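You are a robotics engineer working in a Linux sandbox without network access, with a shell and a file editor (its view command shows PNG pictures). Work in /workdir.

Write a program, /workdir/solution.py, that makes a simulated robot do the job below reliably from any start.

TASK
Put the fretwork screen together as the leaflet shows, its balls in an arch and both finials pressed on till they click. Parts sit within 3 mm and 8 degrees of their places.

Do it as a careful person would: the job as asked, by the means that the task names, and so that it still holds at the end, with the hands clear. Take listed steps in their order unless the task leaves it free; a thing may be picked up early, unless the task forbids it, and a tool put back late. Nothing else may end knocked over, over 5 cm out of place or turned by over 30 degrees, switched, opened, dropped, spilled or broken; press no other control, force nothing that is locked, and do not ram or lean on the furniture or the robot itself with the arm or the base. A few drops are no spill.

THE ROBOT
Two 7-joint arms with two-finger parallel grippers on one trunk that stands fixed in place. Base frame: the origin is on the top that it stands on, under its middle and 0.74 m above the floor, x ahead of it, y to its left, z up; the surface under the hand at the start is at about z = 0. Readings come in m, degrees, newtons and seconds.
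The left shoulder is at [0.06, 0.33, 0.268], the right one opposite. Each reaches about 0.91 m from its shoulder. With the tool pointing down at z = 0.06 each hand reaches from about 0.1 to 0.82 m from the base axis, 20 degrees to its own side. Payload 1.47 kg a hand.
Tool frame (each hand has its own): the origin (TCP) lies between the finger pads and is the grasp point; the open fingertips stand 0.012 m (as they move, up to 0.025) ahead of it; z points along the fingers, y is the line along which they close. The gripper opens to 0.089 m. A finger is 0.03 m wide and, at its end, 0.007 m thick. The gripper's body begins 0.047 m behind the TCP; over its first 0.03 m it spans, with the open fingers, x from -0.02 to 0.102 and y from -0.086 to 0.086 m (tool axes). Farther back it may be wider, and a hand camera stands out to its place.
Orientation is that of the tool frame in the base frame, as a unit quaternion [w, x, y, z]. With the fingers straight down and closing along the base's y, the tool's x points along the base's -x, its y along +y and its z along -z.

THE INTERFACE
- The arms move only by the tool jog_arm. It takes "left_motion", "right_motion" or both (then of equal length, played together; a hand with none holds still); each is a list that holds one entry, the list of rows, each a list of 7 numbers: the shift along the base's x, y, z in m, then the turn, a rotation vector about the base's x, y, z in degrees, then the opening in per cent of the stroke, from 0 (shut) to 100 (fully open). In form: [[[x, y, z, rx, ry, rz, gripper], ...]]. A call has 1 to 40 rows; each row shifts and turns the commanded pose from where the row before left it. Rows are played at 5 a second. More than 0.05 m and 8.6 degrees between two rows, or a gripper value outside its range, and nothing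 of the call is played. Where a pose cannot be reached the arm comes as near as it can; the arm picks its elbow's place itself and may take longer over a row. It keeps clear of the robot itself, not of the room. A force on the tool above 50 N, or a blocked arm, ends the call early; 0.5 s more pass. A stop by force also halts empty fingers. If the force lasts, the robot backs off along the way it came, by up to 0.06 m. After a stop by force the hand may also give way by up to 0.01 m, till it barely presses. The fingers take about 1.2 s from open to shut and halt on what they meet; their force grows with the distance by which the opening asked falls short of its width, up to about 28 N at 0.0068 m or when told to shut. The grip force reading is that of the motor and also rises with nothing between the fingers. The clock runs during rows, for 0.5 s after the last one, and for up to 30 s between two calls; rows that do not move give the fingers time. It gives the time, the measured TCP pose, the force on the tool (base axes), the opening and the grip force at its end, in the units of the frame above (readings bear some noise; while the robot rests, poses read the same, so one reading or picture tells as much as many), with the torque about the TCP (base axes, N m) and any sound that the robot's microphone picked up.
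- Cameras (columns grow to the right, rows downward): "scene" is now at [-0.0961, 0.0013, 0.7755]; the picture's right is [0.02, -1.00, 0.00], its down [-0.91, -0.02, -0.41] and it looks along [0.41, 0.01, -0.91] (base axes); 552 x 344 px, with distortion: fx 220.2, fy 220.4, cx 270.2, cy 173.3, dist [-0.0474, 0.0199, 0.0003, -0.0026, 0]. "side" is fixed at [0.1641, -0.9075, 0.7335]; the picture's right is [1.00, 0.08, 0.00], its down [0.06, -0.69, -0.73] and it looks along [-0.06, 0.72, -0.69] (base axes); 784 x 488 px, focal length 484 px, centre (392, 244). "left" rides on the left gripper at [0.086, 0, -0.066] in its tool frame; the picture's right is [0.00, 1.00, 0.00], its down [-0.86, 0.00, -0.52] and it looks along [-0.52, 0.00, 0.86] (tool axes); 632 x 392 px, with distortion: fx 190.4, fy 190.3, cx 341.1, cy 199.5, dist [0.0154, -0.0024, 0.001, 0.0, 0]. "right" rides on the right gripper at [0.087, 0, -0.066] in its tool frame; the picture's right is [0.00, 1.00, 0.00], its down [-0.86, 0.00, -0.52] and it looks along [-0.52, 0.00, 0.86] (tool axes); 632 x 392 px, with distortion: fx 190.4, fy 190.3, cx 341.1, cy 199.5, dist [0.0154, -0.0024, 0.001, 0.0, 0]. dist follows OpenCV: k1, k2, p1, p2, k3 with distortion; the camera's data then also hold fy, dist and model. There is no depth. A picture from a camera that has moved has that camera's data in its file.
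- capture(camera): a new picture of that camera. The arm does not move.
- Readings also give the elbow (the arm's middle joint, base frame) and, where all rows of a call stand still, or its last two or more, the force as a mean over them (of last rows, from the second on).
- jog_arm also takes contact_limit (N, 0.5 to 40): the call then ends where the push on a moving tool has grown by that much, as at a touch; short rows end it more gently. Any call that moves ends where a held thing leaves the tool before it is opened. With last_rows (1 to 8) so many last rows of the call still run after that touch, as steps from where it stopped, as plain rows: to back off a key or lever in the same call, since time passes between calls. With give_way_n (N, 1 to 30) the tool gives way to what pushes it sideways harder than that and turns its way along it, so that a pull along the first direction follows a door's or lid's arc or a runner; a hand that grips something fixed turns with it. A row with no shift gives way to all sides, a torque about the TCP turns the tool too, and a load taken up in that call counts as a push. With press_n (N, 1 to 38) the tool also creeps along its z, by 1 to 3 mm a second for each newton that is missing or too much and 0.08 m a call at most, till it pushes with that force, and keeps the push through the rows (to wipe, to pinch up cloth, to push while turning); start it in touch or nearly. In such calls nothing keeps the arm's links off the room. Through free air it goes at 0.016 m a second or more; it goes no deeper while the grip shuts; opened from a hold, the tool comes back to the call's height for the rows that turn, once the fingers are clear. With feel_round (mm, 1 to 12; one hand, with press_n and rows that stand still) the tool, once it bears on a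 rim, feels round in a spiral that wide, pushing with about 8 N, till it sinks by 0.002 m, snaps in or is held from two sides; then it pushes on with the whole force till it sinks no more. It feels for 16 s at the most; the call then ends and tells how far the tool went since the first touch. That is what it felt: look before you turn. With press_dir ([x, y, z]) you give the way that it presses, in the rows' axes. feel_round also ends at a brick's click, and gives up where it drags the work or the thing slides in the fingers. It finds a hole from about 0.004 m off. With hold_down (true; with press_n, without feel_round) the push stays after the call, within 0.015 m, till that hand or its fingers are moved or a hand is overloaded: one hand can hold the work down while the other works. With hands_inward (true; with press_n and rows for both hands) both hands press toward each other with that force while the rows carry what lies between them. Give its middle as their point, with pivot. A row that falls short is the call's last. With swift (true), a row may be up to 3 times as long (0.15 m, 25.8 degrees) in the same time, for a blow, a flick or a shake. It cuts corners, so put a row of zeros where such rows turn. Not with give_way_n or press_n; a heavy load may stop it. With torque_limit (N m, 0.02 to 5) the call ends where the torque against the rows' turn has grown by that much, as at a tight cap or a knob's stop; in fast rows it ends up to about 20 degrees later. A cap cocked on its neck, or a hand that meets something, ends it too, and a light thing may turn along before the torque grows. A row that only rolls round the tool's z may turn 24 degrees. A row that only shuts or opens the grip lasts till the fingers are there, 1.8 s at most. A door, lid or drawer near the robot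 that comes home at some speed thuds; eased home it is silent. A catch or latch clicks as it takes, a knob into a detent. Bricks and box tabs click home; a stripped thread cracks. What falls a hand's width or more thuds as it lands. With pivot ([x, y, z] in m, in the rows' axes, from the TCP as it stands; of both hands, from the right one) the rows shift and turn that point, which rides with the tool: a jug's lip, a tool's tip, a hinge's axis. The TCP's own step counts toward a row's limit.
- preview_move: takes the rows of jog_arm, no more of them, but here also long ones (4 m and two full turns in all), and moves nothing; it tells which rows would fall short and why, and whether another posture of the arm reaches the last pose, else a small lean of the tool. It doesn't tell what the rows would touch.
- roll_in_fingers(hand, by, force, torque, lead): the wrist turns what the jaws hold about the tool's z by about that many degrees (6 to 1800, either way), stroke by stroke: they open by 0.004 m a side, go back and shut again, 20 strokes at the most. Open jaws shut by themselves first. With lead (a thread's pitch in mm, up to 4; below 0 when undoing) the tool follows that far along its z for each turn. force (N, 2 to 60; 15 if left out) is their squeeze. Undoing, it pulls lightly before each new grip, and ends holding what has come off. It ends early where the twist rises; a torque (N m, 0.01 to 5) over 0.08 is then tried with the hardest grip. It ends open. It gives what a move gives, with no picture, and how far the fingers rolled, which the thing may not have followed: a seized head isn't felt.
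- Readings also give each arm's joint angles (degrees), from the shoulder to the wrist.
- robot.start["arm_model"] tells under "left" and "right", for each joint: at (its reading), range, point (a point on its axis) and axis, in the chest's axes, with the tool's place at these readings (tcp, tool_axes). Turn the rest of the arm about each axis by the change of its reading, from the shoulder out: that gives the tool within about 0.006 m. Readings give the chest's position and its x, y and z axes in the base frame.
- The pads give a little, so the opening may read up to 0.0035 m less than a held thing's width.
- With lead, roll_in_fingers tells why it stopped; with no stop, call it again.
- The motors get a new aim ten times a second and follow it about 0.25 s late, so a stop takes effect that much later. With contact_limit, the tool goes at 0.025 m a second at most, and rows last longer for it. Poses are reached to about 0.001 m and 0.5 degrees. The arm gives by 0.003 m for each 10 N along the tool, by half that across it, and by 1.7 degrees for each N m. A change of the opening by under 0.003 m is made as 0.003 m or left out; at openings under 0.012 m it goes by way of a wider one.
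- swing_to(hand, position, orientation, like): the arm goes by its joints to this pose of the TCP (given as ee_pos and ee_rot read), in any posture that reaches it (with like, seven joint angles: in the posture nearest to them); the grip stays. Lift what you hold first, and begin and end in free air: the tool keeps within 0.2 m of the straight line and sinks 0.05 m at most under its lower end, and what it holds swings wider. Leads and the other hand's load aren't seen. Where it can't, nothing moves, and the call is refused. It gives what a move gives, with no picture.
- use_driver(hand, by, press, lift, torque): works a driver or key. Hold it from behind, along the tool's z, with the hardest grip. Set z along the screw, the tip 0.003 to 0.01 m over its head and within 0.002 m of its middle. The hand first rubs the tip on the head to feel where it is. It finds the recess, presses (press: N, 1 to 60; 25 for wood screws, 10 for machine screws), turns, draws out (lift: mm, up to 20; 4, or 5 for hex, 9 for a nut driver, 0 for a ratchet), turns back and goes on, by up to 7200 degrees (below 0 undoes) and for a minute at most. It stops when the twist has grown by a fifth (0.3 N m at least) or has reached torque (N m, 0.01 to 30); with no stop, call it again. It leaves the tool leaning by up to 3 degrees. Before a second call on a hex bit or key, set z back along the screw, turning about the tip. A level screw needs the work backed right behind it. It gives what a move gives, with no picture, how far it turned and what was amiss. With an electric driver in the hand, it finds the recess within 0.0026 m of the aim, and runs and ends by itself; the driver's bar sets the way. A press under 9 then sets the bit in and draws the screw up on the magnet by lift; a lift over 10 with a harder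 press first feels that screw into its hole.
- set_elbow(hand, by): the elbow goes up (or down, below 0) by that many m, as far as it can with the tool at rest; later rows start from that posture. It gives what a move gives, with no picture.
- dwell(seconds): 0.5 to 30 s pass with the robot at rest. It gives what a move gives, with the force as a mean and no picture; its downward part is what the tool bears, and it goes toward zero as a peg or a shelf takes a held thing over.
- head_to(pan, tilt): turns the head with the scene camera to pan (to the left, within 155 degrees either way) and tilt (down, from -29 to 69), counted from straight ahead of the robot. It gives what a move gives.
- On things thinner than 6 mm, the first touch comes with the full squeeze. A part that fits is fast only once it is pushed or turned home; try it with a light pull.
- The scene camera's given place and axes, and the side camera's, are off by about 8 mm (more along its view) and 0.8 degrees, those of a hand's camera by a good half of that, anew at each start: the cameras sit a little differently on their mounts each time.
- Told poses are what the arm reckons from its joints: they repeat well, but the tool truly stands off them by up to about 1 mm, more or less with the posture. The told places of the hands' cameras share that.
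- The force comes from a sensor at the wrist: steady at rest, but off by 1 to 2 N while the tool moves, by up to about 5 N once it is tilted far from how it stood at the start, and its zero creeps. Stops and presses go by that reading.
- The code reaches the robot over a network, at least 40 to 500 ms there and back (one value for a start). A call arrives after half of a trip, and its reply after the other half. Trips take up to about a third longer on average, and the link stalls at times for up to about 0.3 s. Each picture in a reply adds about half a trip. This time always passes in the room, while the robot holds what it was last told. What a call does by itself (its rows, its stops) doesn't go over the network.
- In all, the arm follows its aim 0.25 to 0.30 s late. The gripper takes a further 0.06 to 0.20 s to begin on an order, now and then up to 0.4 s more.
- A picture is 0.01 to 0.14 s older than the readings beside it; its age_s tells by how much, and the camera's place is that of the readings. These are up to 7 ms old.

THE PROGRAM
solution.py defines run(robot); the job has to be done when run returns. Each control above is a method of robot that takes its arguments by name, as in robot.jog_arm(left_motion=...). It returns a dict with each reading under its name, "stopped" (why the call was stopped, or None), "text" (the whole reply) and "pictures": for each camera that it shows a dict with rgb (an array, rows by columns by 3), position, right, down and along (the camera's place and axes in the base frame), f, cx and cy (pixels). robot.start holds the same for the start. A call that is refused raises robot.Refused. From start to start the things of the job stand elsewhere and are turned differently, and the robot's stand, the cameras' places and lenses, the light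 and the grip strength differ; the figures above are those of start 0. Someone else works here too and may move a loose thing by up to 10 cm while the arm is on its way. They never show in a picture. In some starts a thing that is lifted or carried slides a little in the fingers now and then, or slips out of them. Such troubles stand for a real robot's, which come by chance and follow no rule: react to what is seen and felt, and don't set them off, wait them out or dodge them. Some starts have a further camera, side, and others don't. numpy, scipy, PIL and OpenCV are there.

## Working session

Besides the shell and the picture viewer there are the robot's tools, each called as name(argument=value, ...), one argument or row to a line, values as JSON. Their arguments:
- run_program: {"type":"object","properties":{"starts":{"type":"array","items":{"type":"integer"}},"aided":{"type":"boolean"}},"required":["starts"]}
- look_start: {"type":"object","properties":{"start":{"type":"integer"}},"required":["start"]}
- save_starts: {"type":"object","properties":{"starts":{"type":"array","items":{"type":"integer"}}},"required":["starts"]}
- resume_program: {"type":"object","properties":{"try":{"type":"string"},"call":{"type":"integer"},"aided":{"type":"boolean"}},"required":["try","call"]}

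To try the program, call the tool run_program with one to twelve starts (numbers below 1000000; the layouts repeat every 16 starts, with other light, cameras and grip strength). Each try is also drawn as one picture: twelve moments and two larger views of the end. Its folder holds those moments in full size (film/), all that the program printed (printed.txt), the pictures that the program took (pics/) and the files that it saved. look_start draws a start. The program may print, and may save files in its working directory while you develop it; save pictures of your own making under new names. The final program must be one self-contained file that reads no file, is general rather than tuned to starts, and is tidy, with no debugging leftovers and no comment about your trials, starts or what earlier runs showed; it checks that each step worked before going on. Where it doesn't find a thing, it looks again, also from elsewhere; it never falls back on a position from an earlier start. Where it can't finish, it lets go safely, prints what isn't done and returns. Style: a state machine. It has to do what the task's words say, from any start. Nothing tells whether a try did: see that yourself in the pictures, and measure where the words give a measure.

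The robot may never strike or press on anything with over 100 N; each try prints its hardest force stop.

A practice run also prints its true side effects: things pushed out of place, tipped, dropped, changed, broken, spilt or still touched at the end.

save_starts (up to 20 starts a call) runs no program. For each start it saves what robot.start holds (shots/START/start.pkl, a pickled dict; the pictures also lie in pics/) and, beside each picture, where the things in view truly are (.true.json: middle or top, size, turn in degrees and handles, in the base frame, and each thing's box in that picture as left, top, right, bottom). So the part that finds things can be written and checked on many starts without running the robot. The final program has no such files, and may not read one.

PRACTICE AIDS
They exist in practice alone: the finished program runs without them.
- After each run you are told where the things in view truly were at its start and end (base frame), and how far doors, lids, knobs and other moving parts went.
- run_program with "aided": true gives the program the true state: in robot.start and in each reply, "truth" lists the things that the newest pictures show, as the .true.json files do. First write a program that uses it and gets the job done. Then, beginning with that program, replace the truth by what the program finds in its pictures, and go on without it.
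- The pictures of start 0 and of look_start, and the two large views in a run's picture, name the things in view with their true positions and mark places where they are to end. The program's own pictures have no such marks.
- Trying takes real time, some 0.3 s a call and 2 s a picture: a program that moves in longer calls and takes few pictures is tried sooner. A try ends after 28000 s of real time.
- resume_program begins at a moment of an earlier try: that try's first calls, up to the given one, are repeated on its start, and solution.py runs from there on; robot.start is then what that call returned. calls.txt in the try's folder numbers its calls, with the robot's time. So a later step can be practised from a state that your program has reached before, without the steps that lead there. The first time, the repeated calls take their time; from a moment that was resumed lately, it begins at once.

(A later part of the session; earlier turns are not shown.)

```bash
cd /workdir; cat src/70_handling.py
```

```text
# ----------------------------------------------------------------------------- taking and setting down

# width: between the pads; height: of the pinch over the part's foot; insets: of the pinch from the
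# fingertips, the best first; spin: the turns about its axis after which the part looks the same;
# side: how far from the middle of the pads towards their corner; roll: how far off square to the axis
Pinch = collections.namedtuple('Pinch', 'width height insets spin side roll', defaults=[0, 0])
PINCHES = {**dict.fromkeys(SHOULDERS, Pinch(0.012, 0.128, (0.017, 0.011, 0.005), 15)),
           'post': Pinch(0.028, 0.13, (0.018, 0.011), 90),
           'ball': Pinch(0.035, 0.016, (0.01, 0.006), 15),
           'finial': Pinch(0.026, 0.018, (0.009, 0.006), 15),
           'top rail': Pinch(0.036, 0.009, (0.006, 0.0035), 180)}

# line: the tool's poses before, at and after the act; hold: the part's pose in the tool frame
Way = collections.namedtuple('Way', 'cost line hold pinch opening')

# ways: to take a part; bend: of the wrist till the part is let go
Plan = collections.namedtuple('Plan', 'cost hand ways bend')

# poses: of the part, all as good; entry: as for a seat; leeway: how far above the pose it may be let go;
# snug: whether it has to be worked in
Goal = collections.namedtuple('Goal', 'poses entry leeway snug')

STANDOFF = 0.06
TIGHT = 0.0015          # the least clearance of the fingers
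LET_GO = 0.014          # how far the fingers open to let go
TOUCH = 5.0             # the force that counts as a touch
NUDGE = 14.0            # the force that leads a part along a chamfer
FIRM = 45.0             # the hardest push on a finial
EASY = 340              # the cost under which a plan needs no better one


def backed(T, length):
    return T @ pose(-Z * length)


def crowding(gaps):
    return 8000 * np.maximum(0.012 - gaps, 0)


def line_gaps(space, lines):
    lines = np.asarray(lines)
    return space.tool_gaps(lines.reshape(-1, 4, 4)).reshape(lines.shape[:2]).min(1)


def rare_pinches(kind):
    """Pinches for a part that leaves no room for the usual one."""
    usual = PINCHES[kind]
    if kind in SHOULDERS:
        shoulder = SHOULDERS[kind] / 1000
        return ([Pinch(0.012, height, (0.003,) if side else (0.006, 0.004, 0.0025), 15, side)
                 for height in np.arange(0.146, shoulder + 0.016, -0.018) for side in (0, -0.01, 0.01)]
                + [Pinch(0.019, height, (0.007, 0.004), 15) for height in np.arange(0.033, shoulder, 0.02)])
    if kind == 'post':
        return ([Pinch(0.028, height, (0.011, 0.006), 90, side) for height in (0.13, 0.1, 0.07, 0.04) for side in (0, -0.008, 0.008)]
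                + [Pinch(0.012, 0.16, (0.009, 0.005), 15, side) for side in (-0.004, 0.004)])
    if kind == 'ball':
        return [usual._replace(roll=roll) for roll in (0, -20, 20, -40, 40, 90)]
    if kind == 'finial':
        return [pinch._replace(side=side) for side in (0, -0.008, 0.008)
                for pinch in [usual] + [Pinch(0.04, 0.02, (0.008, 0.006), 180, 0, roll) for roll in (-90, 90)]]
    return [usual, Pinch(0.036, 0.0155, (0.005, 0.002), 180)]


@functools.cache
def holds(pinch):
    """All ways to make a pinch: the tool's poses in the part's frame."""
    return np.array([pose(Z * pinch.height, turn(Z * spin) @ turn(X * pinch.roll) @ tool_axes(0, lean))
                     @ pose((pinch.side, 0, inset - finger_reach(pinch.width)))
                     for lean in range(-150, 151, 15) for spin in np.arange(0, 360, pinch.spin) for inset in pinch.insets])


def frames(part):
    """The poses that stand for the part as it lies; a ball's bore has two ends."""
    if PINCHES[part.kind].spin > 15:
        return [part.T]
    axes = [part.T[:3, 2]] + [-part.T[:3, 2]] * (part.kind == 'ball')
    return [part.shape.centred(part.middle, axis, X if abs(axis[2]) > 0.97 else Z) for axis in axes]


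def awkwardness(hand, part, T, hold):
    """What speaks against a grip, given as the tool's pose and the part's in the tool frame.

    A small part is best seen along its bore, and a long one best held from its top with its foot in sight."""
    eye, cost = hand.mount[:3, 3], 1.5 * angle(T[:3, 2], -Z) + hand.grudge(T)
    if part.kind in SMALL_PARTS:
        return cost + 150 * np.linalg.norm(np.cross(unit(apply(hold, part.shape.middle) - eye), hold[:3, 2]))
    return cost + angle(hold[:3, 2], -Z) + 5 * max(angle(hold[:3, 3] - eye, hand.mount[:3, 2]) - 35, 0) * (part.kind in UPRIGHTS)


def ways_to_take(hand, part, pinch, spares, extra=()):
    """The grips with a pinch that the gripper has room for, with its fingers wider by one of the spares."""
    tools = holds(pinch)
    grips = np.concatenate([frame @ tools for frame in frames(part)])
    chosen = np.flatnonzero(grips[:, 2, 2] < -0.45)
    if len(chosen):
        chosen = chosen[hand.work_space(pinch.width + spares[-1], [part] * bool(pinch.roll), extra).tool_gaps(grips[chosen]) > TIGHT]
    if not len(chosen):
        return []
    lift = TENON + 0.016 if part.kind in UPRIGHTS else 0.03
    lines_in = [[backed(T, back) for back in np.linspace(0, STANDOFF, 5)] for T in grips[chosen]]
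    lifts = line_gaps(hand.work_space(pinch.width, [part], extra), [[shifted(T, Z * up) for up in (lift / 2, lift)] for T in grips[chosen]])
    ways, done = [], np.zeros(len(chosen), bool)
    for squeeze, spare in enumerate(spares):
        roomy = hand.work_space(pinch.width + spare, [part] + hand.bench.of_kind('board'), extra)
        roomy.solids = roomy.solids[1:]
        costs = 50 * squeeze + crowding(line_gaps(roomy, lines_in))
        fits = ~done & (np.minimum(lifts, line_gaps(hand.work_space(pinch.width + spare, (), extra), lines_in)) > TIGHT)
        done |= fits & (costs < 50)
        for i in np.flatnonzero(fits):
            T, hold, rank = lines_in[i][0], inverse(tools[chosen[i] % len(tools)]), chosen[i] % len(pinch.insets)
            cost = costs[i] + awkwardness(hand, part, T, hold) + 40 * rank + 15000 * abs(pinch.side)
            ways.append(Way(cost, [lines_in[i][-1], T, shifted(T, Z * lift)], hold, pinch, pinch.width + spare))
    return ways


def clutter(hand, part, T, hold):
    """The share of a held part that its camera sees against things of the same colour."""
    eye = (T @ hand.mount)[:3, 3]
    points = apply(T @ hold, np.outer(np.linspace(0, 1, 8), part.shape.high * Z))
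    alike = [solid for thing in hand.bench.things if thing.shape.colour == part.shape.colour and thing is not part
             for solid in thing.shape.solids(thing.T, 0.004)]
    return hidden(eye, points + 0.25 * unit(points - eye), alike).mean()


def ways_to_set(hand, part, hold, pinch, goal):
    """The ways to bring a held part down to a goal and to leave it there."""
    spaces = [hand.work_space(gap, [part]) for gap in (pinch.width, pinch.width + LET_GO)]
    hover = 0.06 if part.kind in UPRIGHTS else 0.02
    heights, ways = np.arange(0, goal.entry + hover + 0.004, 0.004), []
    for T in goal.poses:
        tools = [shifted(T @ inverse(hold), Z * height) for height in heights]
        gaps = np.min([space.tool_gaps(tools) for space in spaces], 0)
        lowest = max(np.flatnonzero(gaps < (0.004 if goal.entry else 0)), default=-1) + 1
        if lowest < len(heights) and heights[lowest] < goal.leeway - 0.004:
            away = [backed(tools[lowest], back) for back in np.linspace(0, STANDOFF, 5)]
            if spaces[1].tool_gaps(away).min() > 0:
                cost = 1500 * heights[lowest] + crowding(gaps[min(lowest + 2, len(gaps) - 1):].min()) + hand.grudge(tools[lowest])
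                cost += 250 * clutter(hand, part, tools[-1], hold) if part.kind in UPRIGHTS else 0
                ways.append(Way(cost, [tools[-1], tools[lowest], away[-1]], hold, pinch, pinch.width + LET_GO))
    return ways


def alike(a, b):
    return np.linalg.norm(turn_between(a.line[1], b.line[1])) < 20


def followable(hand, ways, space, count, surcharge=lambda way: 0):
    """Some good and unlike ways that the arm can follow, with the cost of its best and of what comes after."""
    tried, good, least = [], [], np.inf
    for way in sorted(ways, key=lambda way: way.cost):
        if len(tried) >= 40 or len(good) >= count or (len(good) >= count / 3 and way.cost > least):
            break
        if not any(alike(way, other) for other in tried) and np.isfinite(surcharge(way)):
            tried.append(way)
            for strain, _ in space.postures_for(way.line, REST * hand.arm.signs)[:1]:
                good.append(way._replace(cost=way.cost + surcharge(way)))
                least = min(least, good[-1].cost + 0.5 * strain)
    return good, least


def plan(hand, part, goal=None, extra=(), tight=False):
    """The grips on a part that the arm can make and with which it can then reach the goal, or None.

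    Grips that have failed twice are left out.  tight: whether rare pinches and a narrow opening have to do."""
    pinches, spares = (rare_pinches(part.kind), (0.022, 0.011, 0.006)) if tight else ([PINCHES[part.kind]], (0.022, 0.011))
    grips = [way for pinch in pinches if not (goal and (pinch.side or pinch.roll))
             for way in ways_to_take(hand, part, pinch, spares, extra) if hand.grudge(way.line[1]) < 2 * GRUDGE]
    for bend in (1, -1):
        space, onward = hand.work_space(pinches[0].width, [part], extra, bend), {}

        def cost_of_setting(way):
            style = tuple(way.hold[:3, 2:].round(3).flat)
            if goal and style not in onward:
                onward[style] = followable(hand, ways_to_set(hand, part, way.hold, way.pinch, goal), space, 3)[1]
            return onward.get(style, 0)
        ways = followable(hand, grips, space, 12, cost_of_setting)[0]
        if ways:
            return Plan(min(way.cost for way in ways) + 100 * tight, hand, ways, bend)
    return None


def spun(T, now, kind):
    """Of the poses that are as good as T for a part, the one nearest to its pose now."""
    if PINCHES[kind].spin <= 15:
        return axis_pose(T[:3, 3], T[:3, 2], now[:3, 0])
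    return min((T @ flat_pose(0, 0, 0, yaw) for yaw in range(0, 360, PINCHES[kind].spin)),
               key=lambda other: np.linalg.norm(turn_between(now, other)))


def sight(hand, part, views):
    """Measure a part anew just before it is gripped."""
    fit = hand.bench.fit(part, [view.rigid() for view in views], 4 if len(views) == 1 else 2)
    print(f'   sight {part.kind} q{fit.quality:.2f} n{fit.seen} moved {1000 * (apply(fit.T, part.shape.middle) - part.middle).round(4)} turned {turn_between(part.T, fit.T).round(1)}')  # DEV
    hand.body.robot.note('fit', 'sight', part.kind, fit.T)  # DEV
    if fit.quality < 0.4:
        raise Setback(f'the {part.kind} is no longer where it was')
    if part.kind == 'top rail' and len(views) == 1:     # its holes look alike, so go by its ends too
        ends = plank_poses(views, 'red', part.shape.high, 1, hand.bench.screens([part]), part.middle, 0.11)[0][1]
        print('   ends', (ends - fit.T)[:2, 3].round(3))  # DEV
        if distance(ends, fit.T) > 0.03:
            raise Setback('the top rail is no longer where it was')
    middle = apply(fit.T, part.shape.middle)
    if part.kind == 'ball' and angle(true_bore(views, middle, fit.T[:3, 2]), fit.T[:3, 2]) > 1:
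        raise Setback('the ball does not lie as it seemed to')
    part.T = fit.T
    if part.kind in UPRIGHTS:       # the range is what is least sure, and nothing lies under the table
        ray = views[-1].eye - middle
        part.T = shifted(fit.T, ray / ray[2] * max(-apply(fit.T, part.shape.edges[:, :3])[:, 2].min(), 0))
    elif part.kind in SMALL_PARTS and part.tilt < 12:
        part.T = part.shape.centred(middle, Z * np.sign(part.T[2, 2]), part.T[:3, 0])


def has_hold(hand):
    return -0.0045 < hand.gap - hand.pinch.width < 0.003


def off_the_table(T, gap):
    """A pose of the tool, raised as far as its fingertips need."""
    spheres = moved_spheres(T, gripper_spheres(gap))
    return shifted(T, Z * max(0.001 - (spheres[:, 2] - spheres[:, 3]).min(), 0))


def take(hand, part, ways, bend):
    """Grip a part and lift it."""
    hand.grip(ways[0].opening)
    way = ways[hand.go([(way.cost, way.line) for way in ways], hand.work_space(ways[0].opening, [part], bend=bend))]
    print(f'   take {part.kind} {hand.side} lean {angle(way.hold[:3, 2], -Z):.0f} pinch {way.pinch[:2]} at {apply(way.hold, Z * way.pinch.height).round(3)} cost {way.cost:.0f} opening {way.opening:.3f} z {way.line[1][:3, 2].round(2)} yaw {yaw_of(way.line[1]):.0f} q {hand.posture.round()}')  # DEV
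    hand.attempt, hand.way_out, hand.pinch = way.line[1], (way.line[0], way.opening), way.pinch
    hand.grip(way.opening)
    part.T, views = way.line[1] @ way.hold, [hand.steady_look()]
    sight(hand, part, views)
    grip = off_the_table(part.T @ inverse(way.hold), way.pinch.width)
    hand.jog(backed(grip, STANDOFF - 0.008), grip, pace=0.005, settle=1, contact_limit=TOUCH)
    if distance(hand.T, grip) > 0.004:
        raise Setback(f'something is in the way of the {part.kind}')
    sight(hand, part, views + [hand.look()])
    grip = off_the_table(part.T @ inverse(way.hold), way.pinch.width)
    hand.jog(grip, pace=0.01, settle=1)
    if distance(hand.T, grip) > 0.003:
        raise Setback(f'the hand does not get to the {part.kind}')
    hand.grip(0)
    if not has_hold(hand):
        raise Setback(f'the fingers closed to {hand.gap:.4f} m on the {part.kind}')
    hold, height = inverse(hand.T) @ part.T, way.pinch.height
    axis, point = unit(hold[:3, 2] * [1, bool(way.pinch.roll), 1]), apply(hold, Z * height) * [1, 0, 1]
    stop = hand.jog(shifted(hand.T, way.line[2][:3, 3] - way.line[1][:3, 3]), pace=0.005, settle=2, contact_limit=NUDGE)
    hand.way_out = (backed(hand.T, 0.03), way.opening)
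    if stop or not has_hold(hand):
        raise Setback(f'the {part.kind} did not come up')
    hand.hold = hand.first_hold = axis_pose(point - axis * height, axis, hold[:3, 0] * [1, way.pinch.spin < 90, 1])
    hand.part, hand.way_out = part, None
    hand.bench.things.remove(part)


def measure_hold(hand, view):
    """See how the part sits in the fingers; that it has slid or tipped has to show plainly to be believed."""
    if not has_hold(hand):
        raise Setback(f'the {hand.part.kind} has left the fingers')
    part, view = hand.part, view.rigid(view.tool)
    spread = np.array((1.0, 0.7, 1.0) + {'ball': (4, 4, 4), 'finial': (3, 5, 3)}.get(part.kind, (0.4, 1.2, 0.4)))

    def fitted(hold, slide=np.zeros(3), tip=0, looser=1):
        pivot = apply(hold, Z * hand.pinch.height)
        T = pose(pivot + slide, turn(Y * tip)) @ shifted(hold, -pivot)
        return Fit(part.shape, T, [view], spread * looser, 0.004, pivot=pivot + slide)
    fit = fitted(hand.hold)
    if part.kind in SMALL_PARTS:
        margin, changes = 0.18, [(length * way, 0) for length in (0.004, 0.009) for way in ring(8)[:, [0, 2, 1]]]
    else:
        as_gripped, margin = fitted(hand.first_hold), 0.25 if part.kind in SHOULDERS else 0.15
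        fit = fit if fit.quality > as_gripped.quality + 0.08 else as_gripped
        changes = itertools.product(np.outer((0, 5, 10, 16, 24, -5, -12), view.tool[2, :3]) * [-0.001, 0, -0.001], (0, -6, 6, -14, 14))
    first = fit.quality  # DEV
    other = max((fitted(fit.first, slide, tip, (2, 1, 2, 1, 2, 1)) for slide, tip in changes), key=lambda other: other.quality)
    fit = other if other.quality > fit.quality + margin else fit
    print(f'   hold {part.kind} q{first:.2f} {"SLID" * bool(first != fit.quality)} q{fit.quality:.2f} n{fit.seen} gap {hand.gap:.4f} moved {1000 * (apply(fit.T, Z * hand.pinch.height) - apply(hand.hold, Z * hand.pinch.height)).round(4)} turned {turn_between(hand.hold, fit.T).round(1)}')  # DEV
    hand.body.robot.note('fit', 'hold', part.kind, view.tool @ fit.T, view.tool @ hand.hold)  # DEV
    if fit.quality > 0.35:
        hand.hold = fit.T


def line_up(hand, goal, locate):
    """Bring the held part over its goal; returns the tool's pose with the part there, and how far above it to let go."""
    part, space = hand.part, hand.work_space(hand.pinch.width)
    for _ in range(4):
        ways = followable(hand, ways_to_set(hand, part, hand.hold, hand.pinch, goal), space, 9)[0]
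        way = ways[hand.go([(way.cost, way.line) for way in ways], space)]
        hand.attempt, target = way.line[1], way.line[1] @ way.hold
        drop = target[2, 3] - goal.poses[0][2, 3]
        print(f'   set {part.kind} cost {way.cost:.0f} drop {drop:.3f} tool z {way.line[1][:3, 2].round(2)} x {way.line[1][:3, 0].round(2)} q {hand.posture.round()}')  # DEV
        view = hand.steady_look()
        measure_hold(hand, view)
        if part.kind == 'ball' and locate:      # it may have rolled between the pads
            middle = apply(hand.hold, part.shape.middle)
            rolled = part.shape.centred(middle, true_bore([view.rigid(view.tool)], middle, hand.hold[:3, 2]), hand.hold[:3, 0])
            part.T, hand.hold = part.T @ inverse(hand.hold) @ rolled, rolled
        target = spun(locate(view), target, part.kind) if locate else shifted(target, -Z * drop)
        tool = target @ inverse(hand.hold)
        if distance(shifted(tool, Z * drop), way.line[1]) < 0.008 and np.linalg.norm(turn_between(tool, way.line[1])) < 6:
            return tool, drop
    raise Setback(f'the {part.kind} does not stay put in the fingers')


def lower(hand, height, snug):
    """Lower the tool to a height or a touch; a snug part that stops early is eased round its hole and then pushed."""
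    hand.jog(shifted(hand.T, Z * (height - hand.T[2, 3])), pace=0.002, contact_limit=TOUCH)
    print(f'   touch: short {hand.T[2, 3] - height:.4f} force {hand.reading("wrist_force")}')  # DEV
    if snug and hand.T[2, 3] > height + 0.009:
        spiral = np.r_[np.linspace(0, 0.003, 24), 0][:, None] * heading(45 * np.arange(25))
        hand.play(np.hstack([np.diff(spiral, axis=0), np.zeros((24, 3))]), press_n=6, press_dir=[0, 0, -1])
        print(f'   eased: short {hand.T[2, 3] - height:.4f} force {hand.reading("wrist_force")}')  # DEV
    if snug and height + 0.001 < hand.T[2, 3] < height + 0.019:
        hand.jog(shifted(hand.T, Z * (height - hand.T[2, 3])), pace=0.002, contact_limit=NUDGE - TOUCH)


def set_down(hand, goal, locate=None):
    """Bring the held part to a goal and leave it there; locate gives the goal's pose from a close view.

    Where the part meets a rim it is lifted and measured again, and then also tried a little to each side."""
    part = hand.part
    for ahead, aside in np.array([(0, 0), (0, 0), (2.5, 0), (-2.5, 0), (0, 2.5), (0, -2.5)]) / 1000:
        tool, drop = line_up(hand, goal, locate)
        tool, hand.way_out = shifted(tool, ahead * np.cross(tool[:3, 1], Z) + aside * tool[:3, 1]), (hand.T, None)
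        above = shifted(tool, Z * (goal.entry + 0.006))
        hand.move(shifted(above, Z * 0.008), above, pace=0.008, settle=1)
        lower(hand, tool[2, 3] + (drop if drop > 0.001 else -0.002), goal.snug)
        print(f'   lowered: short {hand.T[2, 3] - tool[2, 3] - drop:.4f} lateral {1000 * (hand.T - tool)[:2, 3].round(4)} force {hand.reading("wrist_force")}')  # DEV
        target = tool @ hand.hold
        measure_hold(hand, hand.steady_look())
        miss = (hand.T @ hand.hold - target)[:3, 3]
        print(f'   miss {1000 * miss.round(4)}')  # DEV
        astray = np.linalg.norm(miss[:2]) > 0.009 or (part.kind == 'finial' and miss[2] < -0.006)
        if miss[2] < goal.leeway and not (astray and goal.entry):
            break
        print('   RIM')  # DEV
        hand.draw_back()
    else:
        raise Setback(f'the {part.kind} does not go into its place')
    opening = hand.pinch.width + LET_GO
    hand.grip(opening)
    part.T, hand.part, hand.way_out = target, None, (backed(hand.T, STANDOFF), opening)
    hand.bench.things.append(part)
    hand.draw_back()


def ways_to_shove(hand, part):
    """Strokes of the shut fingers that push a part towards the open, or tip the top rail off its edge.

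    Each way's hold is where the part ends."""
    spheres, gripper, ways = moved_spheres(part.T, part.shape.spheres()), gripper_spheres(0), []
    spaces, bounds = (hand.work_space(0), hand.work_space(0, [part])), hand.bench.solids([part])[1:] + hand.bench.brinks()
    along = part.T[:3, 0 if part.kind == 'top rail' else 2]
    for yaw, length in itertools.product(np.degrees(np.arctan2(along[1], along[0])) + np.arange(0, 360, 30), (0.02, 0.04, 0.09)):
        way = heading(yaw)
        room = np.array([[clearance(sphere[None, None, :3] + step * way, sphere[3:], bounds)[0] for sphere in spheres]
                         for step in np.linspace(0, length, 5)])
        tips = part.kind == 'top rail' and part.tilt > 60 and abs(along @ way) < 0.3 and length == 0.04
        gain = room[-1].mean() - room[0].mean() + 0.03 * tips
        if gain < 0.002 or room.min() < min(room[0].min(), 0) - 0.003:
            continue
        tilts = [0 * X] + [tilt * heading(yaw + side) for tilt in (25, 45) for side in (0, 90, 180)]
        offsets = (0, -0.05, 0.05) if part.kind in UPRIGHTS and abs(along @ way) < 0.7 else (0,)
        for tilt, spin, height, offset in itertools.product(tilts, range(0, 360, 90), (0.012,) if tips else (-0.005, 0.0055), offsets):
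            point = part.middle + offset * along
            T = backed(pose(point, turn(tilt) @ tool_axes(yaw + spin)), finger_reach(0))
            tool = moved_spheres(T, gripper)
            rise = Z * (point[2] + height - (tool[:, 2] - tool[:, 3])[gripper[:, 2] > 0].min())
            apart, reach = tool[:, None, :3] + rise - spheres[:, :3], tool[:, 3:] + spheres[:, 3] + 0.003
            overlap = reach ** 2 - (np.cross(apart, way) ** 2).sum(-1)
            start = shifted(T, rise - way * (apart @ way + np.sqrt(np.abs(overlap)))[overlap > 0].max(initial=0))
            line = [backed(start, STANDOFF), start, shifted(start, way * length)]
            gap = min(space.tool_gaps(line_through(leg)).min() for space, leg in zip(spaces, (line[:2], line[1:])))
            if gap > TIGHT:
                cost = 8000 * (FAR - gain) + 600 * (length + abs(offset)) + np.linalg.norm(tilt) + 4000 * height + crowding(gap) / 2 + hand.grudge(start)
                ways.append(Way(cost, line, shifted(part.T, way * length), None, 0))
    return ways


def shove(hand, part, ways):
    """Push a part along the table with the shut fingers."""
    hand.grip(0)
    way = ways[hand.go([(way.cost, way.line) for way in ways], hand.work_space(0))]
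    print(f'   shove {part.kind} {hand.side} cost {way.cost:.0f} from {part.middle.round(3)} by {(way.hold - part.T)[:3, 3].round(3)} z {way.line[1][:3, 2].round(2)}')  # DEV
    hand.attempt, hand.way_out = way.line[1], (way.line[0], None)
    if hand.jog(way.line[1], pace=0.005, settle=1, contact_limit=TOUCH):
        raise Setback(f'something is in the way beside the {part.kind}')
    hand.jog(way.line[2], pace=0.003, settle=1, contact_limit=NUDGE)
    part.T, hand.way_out = way.hold, (backed(hand.T, STANDOFF), None)
    hand.failures.append(way.line[1])       # if the part has stayed, the next stroke is to differ
    hand.draw_back()


def press_home(hand, finial):
    """Press a finial down with the tips of the shut fingers till it clicks."""
    hand.grip(0)
    reach = finger_reach(0)
    touches = [pose(apply(finial.T, finial.shape.high * Z) + Z * reach, tool_axes(yaw)) for yaw in range(0, 360, 30)]
    space = hand.work_space(0, [finial])
    lines = [[backed(T, 0.04), backed(T, -0.008)] for T in touches]
    choices = [(crowding(gap) + hand.grudge(line[1]), line) for line, gap in zip(lines, line_gaps(space, lines)) if gap > TIGHT]
    above, hand.attempt = choices[hand.go(choices, space)][1]
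    fit = Fit(finial.shape, finial.T, [hand.steady_look().rigid()], (1.5, 1.5, 2, 2, 2, 1), 0.004, pivot=finial.T[:3, 3])
    print(f'   press: q{fit.quality:.2f} moved {1000 * (fit.T - finial.T)[:3, 3].round(4)}')  # DEV
    hand.body.robot.note('fit', 'press', 'finial', fit.T)  # DEV
    touch = pose(apply(fit.T if fit.quality > 0.4 else finial.T, finial.shape.high * Z) + Z * reach, above[:3, :3])
    hand.way_out = (above, None)
    hand.move(backed(touch, 0.01), pace=0.008, settle=1)
    hand.jog(backed(touch, -0.005), pace=0.0015, contact_limit=TOUCH)
    rest = hand.reading('wrist_force')[2]
    for _ in range(30):
        print(f'   pressing {hand.T[2, 3] - reach:.4f}', hand.reading('wrist_force'))  # DEV
        if (hand.body.clicked or hand.reading('wrist_force')[2] - rest > FIRM or hand.T[2, 3] < touch[2, 3] - 0.007
                or hand.play([-0.002 * np.r_[Z, 0, 0, 0]])):
            break
    hand.draw_back()
    if not hand.body.clicked:
        raise Setback('the finial has not clicked')
```

```bash
cd /workdir; for s in 78 89 90; do echo "=== $s"; grep -v '^   ' runs/036_start$s/out.txt | awk '/finial/{f=1} f' | cut -c1-110 | tail -62; done
```

```text
=== 78
== choose None clock 1269.5 cpu 149 call 703
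== search None clock 1269.5 cpu 149 call 703
== choose None clock 1284.6 cpu 155 call 715
== free None clock 1284.6 cpu 155 call 715
Setback: there is no room to grip the finial
== recover None clock 1284.6 cpu 160 call 715
== choose None clock 1297.8 cpu 160 call 716
== search None clock 1297.8 cpu 160 call 716
== choose None clock 1311.8 cpu 165 call 728
== free None clock 1311.8 cpu 165 call 728
Setback: the right hand cannot get there
== recover None clock 1340.4 cpu 167 call 740
== choose None clock 1343.7 cpu 167 call 741
== search None clock 1343.7 cpu 167 call 741
== choose None clock 1359.3 cpu 173 call 753
== free None clock 1359.3 cpu 173 call 753
Setback: the right hand cannot get there
== recover None clock 1382.0 cpu 175 call 762
== choose None clock 1385.3 cpu 176 call 763
== search None clock 1385.3 cpu 176 call 763
== choose None clock 1400.6 cpu 181 call 775
== free None clock 1400.6 cpu 181 call 775
Setback: there is no room to grip the finial
== recover None clock 1400.6 cpu 186 call 775
== choose None clock 1414.3 cpu 186 call 776
== search None clock 1414.3 cpu 186 call 776
== choose None clock 1428.3 cpu 192 call 788
== free None clock 1428.3 cpu 192 call 788
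Setback: the right hand cannot get there
== recover None clock 1457.3 cpu 195 call 800
== choose None clock 1460.6 cpu 195 call 801
== search None clock 1460.6 cpu 195 call 801
== choose None clock 1475.4 cpu 200 call 814
== free None clock 1475.4 cpu 200 call 814
Setback: the right hand cannot get there
== recover None clock 1500.6 cpu 203 call 826
== choose None clock 1504.0 cpu 203 call 827
== search None clock 1504.0 cpu 203 call 827
== choose None clock 1518.8 cpu 208 call 839
== free None clock 1518.8 cpu 208 call 839
Setback: there is no room to grip the finial
== recover None clock 1518.8 cpu 213 call 839
== choose None clock 1532.5 cpu 213 call 840
== search None clock 1532.5 cpu 213 call 840
== choose None clock 1546.7 cpu 218 call 852
== free None clock 1546.7 cpu 219 call 852
Setback: the right hand cannot get there
== recover None clock 1574.8 cpu 221 call 864
== choose None clock 1578.0 cpu 221 call 865
== search None clock 1578.0 cpu 221 call 865
== choose None clock 1593.1 cpu 227 call 878
== free None clock 1593.1 cpu 227 call 878
Setback: there is no room to grip the finial
== recover None clock 1593.1 cpu 232 call 878
== choose None clock 1607.1 cpu 232 call 879
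== search None clock 1607.1 cpu 232 call 879
== choose None clock 1620.2 cpu 237 call 891
== free None clock 1620.2 cpu 238 call 891
Setback: there is no room to grip the finial
== finish None clock 1620.2 cpu 242 call 891
Not done: finial set in.
end 1634.9
=== 89
Setback: the right hand cannot get there
== recover None clock 1128.8 cpu 172 call 683
== choose None clock 1131.8 cpu 172 call 684
== search None clock 1131.8 cpu 172 call 684
== choose None clock 1145.8 cpu 177 call 696
== free None clock 1145.8 cpu 178 call 696
== choose None clock 1167.4 cpu 180 call 703
== search None clock 1167.4 cpu 180 call 703
== choose None clock 1182.5 cpu 184 call 716
== free None clock 1182.5 cpu 187 call 716
Setback: the right hand cannot get there
== recover None clock 1206.5 cpu 188 call 730
== choose None clock 1209.5 cpu 188 call 731
== search None clock 1209.5 cpu 188 call 731
== choose None clock 1223.8 cpu 192 call 743
== free None clock 1223.8 cpu 195 call 743
Setback: the right hand cannot get there
== recover None clock 1244.5 cpu 196 call 752
== choose None clock 1247.6 cpu 196 call 753
== search None clock 1247.6 cpu 196 call 753
== choose None clock 1261.6 cpu 200 call 765
== free None clock 1261.6 cpu 202 call 765
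Setback: the right hand cannot get there
== recover None clock 1288.0 cpu 203 call 777
== choose None clock 1290.9 cpu 203 call 778
== search None clock 1290.9 cpu 203 call 778
== choose None clock 1307.2 cpu 208 call 791
== free None clock 1307.2 cpu 211 call 791
Setback: the right hand cannot get there
== recover None clock 1328.7 cpu 212 call 800
== choose None clock 1331.7 cpu 212 call 801
== search None clock 1331.7 cpu 212 call 801
== choose None clock 1346.3 cpu 216 call 813
== free None clock 1346.3 cpu 219 call 813
Setback: the right hand cannot get there
== recover None clock 1365.1 cpu 220 call 821
== choose None clock 1368.1 cpu 220 call 822
== search None clock 1368.1 cpu 220 call 822
== choose None clock 1382.6 cpu 225 call 835
== free None clock 1382.6 cpu 228 call 835
Setback: the right hand cannot get there
== recover None clock 1430.4 cpu 229 call 861
== choose None clock 1433.3 cpu 229 call 862
== search None clock 1433.3 cpu 229 call 862
== choose None clock 1449.7 cpu 234 call 874
== free None clock 1449.7 cpu 238 call 874
Setback: the right hand cannot get there
== recover None clock 1474.1 cpu 239 call 884
== choose None clock 1477.0 cpu 239 call 885
== search None clock 1477.0 cpu 239 call 885
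== choose None clock 1491.2 cpu 243 call 898
== free None clock 1491.2 cpu 246 call 898
Setback: the right hand cannot get there
== recover None clock 1531.3 cpu 248 call 914
== choose None clock 1534.3 cpu 248 call 915
== search None clock 1534.3 cpu 248 call 915
== choose None clock 1548.9 cpu 253 call 928
== free None clock 1548.9 cpu 256 call 928
Setback: the right hand cannot get there
== finish None clock 1572.7 cpu 257 call 940
Not done: finial set in.
end 1579.7
=== 90
Setback: there is no room to grip the finial
== recover None clock 1410.2 cpu 168 call 770
== choose None clock 1420.1 cpu 168 call 771
== search None clock 1420.1 cpu 168 call 771
== choose None clock 1437.5 cpu 174 call 783
== free None clock 1437.5 cpu 174 call 783
Setback: there is no room to grip the finial
== recover None clock 1437.5 cpu 175 call 783
== choose None clock 1447.0 cpu 175 call 784
== search None clock 1447.0 cpu 175 call 784
== choose None clock 1464.2 cpu 180 call 796
== free None clock 1464.2 cpu 180 call 796
Setback: there is no room to grip the finial
== recover None clock 1464.2 cpu 181 call 796
== choose None clock 1474.0 cpu 181 call 797
== search None clock 1474.0 cpu 181 call 797
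== choose None clock 1491.4 cpu 187 call 809
== search None clock 1491.4 cpu 187 call 809
== choose None clock 1532.3 cpu 198 call 836
== free None clock 1532.3 cpu 198 call 836
Setback: there is no room to grip the finial
== recover None clock 1532.3 cpu 199 call 836
== choose None clock 1547.4 cpu 199 call 837
== search None clock 1547.4 cpu 199 call 837
== choose None clock 1570.0 cpu 204 call 851
== free None clock 1570.0 cpu 205 call 851
Setback: there is no room to grip the finial
== recover None clock 1570.0 cpu 205 call 851
== choose None clock 1579.7 cpu 205 call 852
== search None clock 1579.7 cpu 205 call 852
== choose None clock 1597.0 cpu 211 call 864
== search None clock 1597.0 cpu 211 call 864
== choose None clock 1639.1 cpu 222 call 890
== free None clock 1639.1 cpu 222 call 890
Setback: there is no room to grip the finial
== recover None clock 1639.1 cpu 223 call 890
== choose None clock 1654.3 cpu 223 call 891
== search None clock 1654.3 cpu 223 call 891
== choose None clock 1676.1 cpu 229 call 905
== free None clock 1676.1 cpu 229 call 905
Setback: there is no room to grip the finial
== recover None clock 1676.1 cpu 230 call 905
== choose None clock 1685.9 cpu 230 call 906
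== search None clock 1685.9 cpu 230 call 906
== choose None clock 1703.4 cpu 235 call 918
== free None clock 1703.4 cpu 235 call 918
Setback: there is no room to grip the finial
== recover None clock 1703.4 cpu 236 call 918
== choose None clock 1712.8 cpu 236 call 919
== search None clock 1712.8 cpu 236 call 919
== choose None clock 1730.0 cpu 241 call 931
== free None clock 1730.0 cpu 242 call 931
Setback: there is no room to grip the finial
== recover None clock 1730.0 cpu 243 call 931
== choose None clock 1739.8 cpu 243 call 932
== search None clock 1739.8 cpu 243 call 932
== choose None clock 1757.0 cpu 248 call 944
== free None clock 1757.0 cpu 248 call 944
Setback: there is no room to grip the finial
== finish None clock 1757.0 cpu 249 call 944
Not done: finial set in.
end 1768.6
```

```bash
cd /workdir; for s in 78 89 90; do echo "=== $s"; grep -nE 'LETGO|Setback|take |shove|aside|== (fetch|place|press)' runs/036_start$s/out.txt | awk '/finial/{f=1} f' | cut -c1-170 | head -36; done; cat dev/whygo.py; cat dev/letgo.py
```

```text
=== 78
325:== fetch ('finial', 0.155) clock 958.4 cpu 104 call 530
326:   take finial right lean 90 pinch (0.026, 0.018) at [0.    0.    0.016] cost 310 opening 0.048 z [ 0.05  0.09 -0.99] yaw -119 q [-53. -26.   1. 164.   9.  45.  60.]
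329:== place ('finial', 0.155) clock 979.8 cpu 104 call 541
339:== press ('finial', 0.155) clock 1000.2 cpu 105 call 554
354:== fetch ('finial', -0.155) clock 1023.3 cpu 106 call 571
355:   take finial right lean 75 pinch (0.026, 0.018) at [0.    0.    0.019] cost 236 opening 0.048 z [-0.03 -0.11 -0.99] yaw 76 q [-14. -48. -57. 168. -56.  54. -98.]
358:== place ('finial', -0.155) clock 1042.8 cpu 106 call 582
359:   LETGO finial [ 0.183 -0.426  0.103]
360:Setback: the finial has left the fingers
370:Setback: there is no room to grip the finial
386:Setback: the right hand cannot get there
402:Setback: the right hand cannot get there
418:Setback: the right hand cannot get there
433:Setback: the right hand cannot get there
441:Setback: there is no room to grip the finial
456:Setback: the right hand cannot get there
468:Setback: the right hand cannot get there
476:Setback: there is no room to grip the finial
492:Setback: the right hand cannot get there
507:Setback: the right hand cannot get there
515:Setback: there is no room to grip the finial
531:Setback: the right hand cannot get there
542:Setback: there is no room to grip the finial
552:Setback: there is no room to grip the finial
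=== 89
315:== fetch ('finial', 0.155) clock 832.3 cpu 118 call 496
316:   take finial right lean 90 pinch (0.026, 0.018) at [0.    0.    0.016] cost 323 opening 0.048 z [-0.1  -0.06 -0.99] yaw 30 q [ 73. -56. -70. 158. -57.  72.  20.]
319:== place ('finial', 0.155) clock 849.6 cpu 118 call 507
329:== press ('finial', 0.155) clock 869.1 cpu 121 call 520
343:== fetch ('finial', -0.155) clock 888.9 cpu 121 call 536
344:   take finial right lean 90 pinch (0.026, 0.018) at [0.    0.    0.016] cost 212 opening 0.048 z [ 0.11 -0.1  -0.99] yaw -42 q [  5. -46. -77. 156. -61.  48.  19.]
347:== place ('finial', -0.155) clock 907.7 cpu 122 call 547
348:   LETGO finial [ 0.212 -0.456  0.116]
350:Setback: the finial has left the fingers
362:Setback: there is no room to grip the finial
377:Setback: the right hand cannot get there
390:Setback: the right hand cannot get there
403:Setback: the right hand cannot get there
416:Setback: the right hand cannot get there
424:   shove finial right cost 354 from [ 0.012 -0.397  0.02 ] by [-0.016  0.011  0.   ] z [ 0.41  0.58 -0.71]
438:Setback: the right hand cannot get there
451:Setback: the right hand cannot get there
463:Setback: the right hand cannot get there
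476:Setback: the right hand cannot get there
488:Setback: the right hand cannot get there
505:Setback: the right hand cannot get there
517:Setback: the right hand cannot get there
532:Setback: the right hand cannot get there
545:Setback: the right hand cannot get there
=== 90
40:   take finial right lean 105 pinch (0.026, 0.018) at [0.    0.    0.019] cost 168 opening 0.048 z [-0.04 -0.13 -0.99] yaw 75 q [ 132.  -26.  -54.  161.  152.  -47. -1
43:== put_aside None clock 171.8 cpu 50 call 94
44:   aside finial [ 0.13  -0.205  0.015] -> [ 0.415 -0.061  0.015]
58:== fetch ('high spindle', 0.0) clock 226.7 cpu 59 call 122
59:   take high spindle left lean 0 pinch (0.012, 0.128) at [0.    0.    0.008] cost 48 opening 0.034 z [-0.  0. -1.] yaw -45 q [ 26. -64.  -5. 166.  -5.  78. -20.]
62:== place ('high spindle', 0.0) clock 247.1 cpu 60 call 133
63:   LETGO high spindle [0.223 0.181 0.054]
64:Setback: the high spindle has left the fingers
73:== fetch ('high spindle', 0.0) clock 275.2 cpu 65 call 152
74:   take high spindle left lean 75 pinch (0.019, np.float64(0.053000000000000005)) at [0.    0.    0.018] cost 210 opening 0.041 z [-0.1   0.05 -0.99] yaw -27 q [ 31. -
77:== place ('high spindle', 0.0) clock 300.4 cpu 65 call 163
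90:== fetch ('low spindle', -0.1) clock 327.0 cpu 67 call 177
91:   take low spindle left lean 0 pinch (0.012, 0.128) at [0.    0.    0.008] cost 48 opening 0.034 z [ 0.  0. -1.] yaw -75 q [ 10. -61.  -7. 165.  -6.  76. -67.]
94:== place ('low spindle', -0.1) clock 348.1 cpu 67 call 188
115:== fetch ('low spindle', 0.1) clock 391.2 cpu 71 call 212
116:   take low spindle left lean 0 pinch (0.012, 0.128) at [0.    0.    0.008] cost 51 opening 0.034 z [-0.  0. -1.] yaw -165 q [  22.  -40.  -19.  154.  -14.   66. -152
119:== place ('low spindle', 0.1) clock 411.9 cpu 71 call 223
131:== fetch ('middle spindle', -0.05) clock 433.0 cpu 74 call 236
132:   take middle spindle left lean 0 pinch (0.012, 0.128) at [0.    0.    0.008] cost 53 opening 0.034 z [ 0.  0. -1.] yaw -105 q [   1.  -54.  -12.  162.  -10.   72. -
135:== place ('middle spindle', -0.05) clock 453.5 cpu 74 call 247
146:== fetch ('middle spindle', 0.05) clock 476.7 cpu 77 call 260
147:   take middle spindle left lean 0 pinch (0.012, 0.128) at [0.    0.    0.008] cost 53 opening 0.034 z [-0.  0. -1.] yaw -150 q [  11.  -49.  -30.  155.  -24.   72. -
150:== place ('middle spindle', 0.05) clock 497.6 cpu 77 call 271
162:== fetch ('post', -0.155) clock 520.5 cpu 79 call 284
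163:   take post left lean 15 pinch (0.028, 0.13) at [0.    0.    0.007] cost 119 opening 0.050 z [ 0.09  0.25 -0.97] yaw -109 q [ 18. -41.  13. 156.  -7.  67. -79.]
166:== place ('post', -0.155) clock 538.9 cpu 80 call 295
167:   LETGO post [0.295 0.143 0.05 ]
168:Setback: the post has left the fingers
176:== fetch ('post', -0.155) clock 563.6 cpu 82 call 313
177:   take post left lean 15 pinch (0.028, 0.13) at [0.    0.    0.007] cost 119 opening 0.050 z [ 0.05 -0.25 -0.97] yaw 101 q [-12. -54.  35. 160.  45.  69.  96.]
180:== place ('post', -0.155) clock 582.5 cpu 82 call 324
191:== fetch ('post', 0.155) clock 601.2 cpu 84 call 336
192:   take post left lean 0 pinch (0.028, 0.13) at [0.    0.    0.007] cost 63 opening 0.050 z [ 0.  0. -1.] yaw 71 q [-11. -31.  -2. 149.  -1.  61.  59.]
195:== place ('post', 0.155) clock 622.4 cpu 84 call 347
206:== fetch ('ball', 0.0) clock 647.9 cpu 87 call 361
207:   take ball right lean 15 pinch (0.035, 0.016) at [ 0.    -0.     0.014] cost 174 opening 0.057 z [-0.17 -0.17 -0.97] yaw -135 q [-23. -20.  49. 155.  12.  52. 148.]
"""python3 whygo.py RUN CALL : replay choose+fetch offline and tell why go fails"""
from state import *
import sys
S=build.load()
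job=at(S,sys.argv[1],int(sys.argv[2]))
for p in job.bench.loose('top rail',*S.SMALL_PARTS): p.stays_in_reach=True
print(job.choose().__name__, job.part.kind, job.part.middle.round(3), job.hand.side, job.seat and job.seat.kind, 'q',job.hand.posture.round(), job.hand.T[:3,3].round(3))
hand,part,P=job.hand,job.part,job.plan
hand.body.readings[hand.side+'_finger_gap']=P.ways[0].opening
space=hand.space(); approach=hand.work_space(P.ways[0].opening,[part],bend=P.bend)
print('start gap',space.gaps(hand.posture).round(4),'bend',P.bend)
for w in P.ways:
    jog=hand.jog_way(w.line,space,approach); ps=(approach.postures_for(w.line,hand.posture) or approach.postures_for(w.line,S.REST*hand.arm.signs))[:2]
    print(round(w.cost),w.opening,w.line[1][:3,2].round(2),round(S.yaw_of(w.line[1])),'jog',jog and round(jog[0]),[(round(e),q.round().astype(int).tolist(),space.gaps(q)[0].round(4),space.route(hand.posture,q) is not None) for e,q in ps])


# practice rig: let go of some parts on their way, to exercise finding and taking them anew
_move, _rng, _gone = Hand.move, None, collections.Counter()


def _letting_go(self, *poses, **options):
    global _rng
    _rng = _rng or np.random.default_rng(int(1e4 * np.abs(self.body.robot.start['left_ee_pos']).sum()))
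    if self.part and self.part.kind == 'top rail' and _gone['top rail'] < 1:
        _gone['top rail'] += 1
        rail = self.T @ self.hold
        for up, roll in itertools.product((0.03, 0.05, 0.07, 0.1), (80, -80)):
            line = [shifted(self.T, Z * up), pose(rail[:3, 3] + Z * up, turn(rail[:3, 0] * roll)) @ shifted(self.T, -rail[:3, 3])]
            if self.space().line_gap(self.posture, [self.T, *line]) > 0.002 and self.would_follow(line):
                _move(self, *line, **options)
                print('   LETGO rolled top rail', (self.T @ self.hold)[:3, 3].round(3))
                self.grip(self.gap + 0.012)
                self.jog(backed(self.T, 0.04))
                raise Setback('the top rail has left the fingers')
    if self.part and distance(self.T, poses[-1]) > 0.1 and _gone[self.part.kind] < 1 and _rng.random() < 0.35:
        line = line_through([self.T, *poses], 0.03, 8)
        _gone[self.part.kind] += 1
        _move(self, *line[1:_rng.integers(2, len(line) + 1)], **options)
        print('   LETGO', self.part.kind, (self.T @ self.hold)[:3, 3].round(3))
        self.grip(self.gap + 0.012)
        raise Setback(f'the {self.part.kind} has left the fingers')
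    return _move(self, *poses, **options)


Hand.move = _letting_go
```

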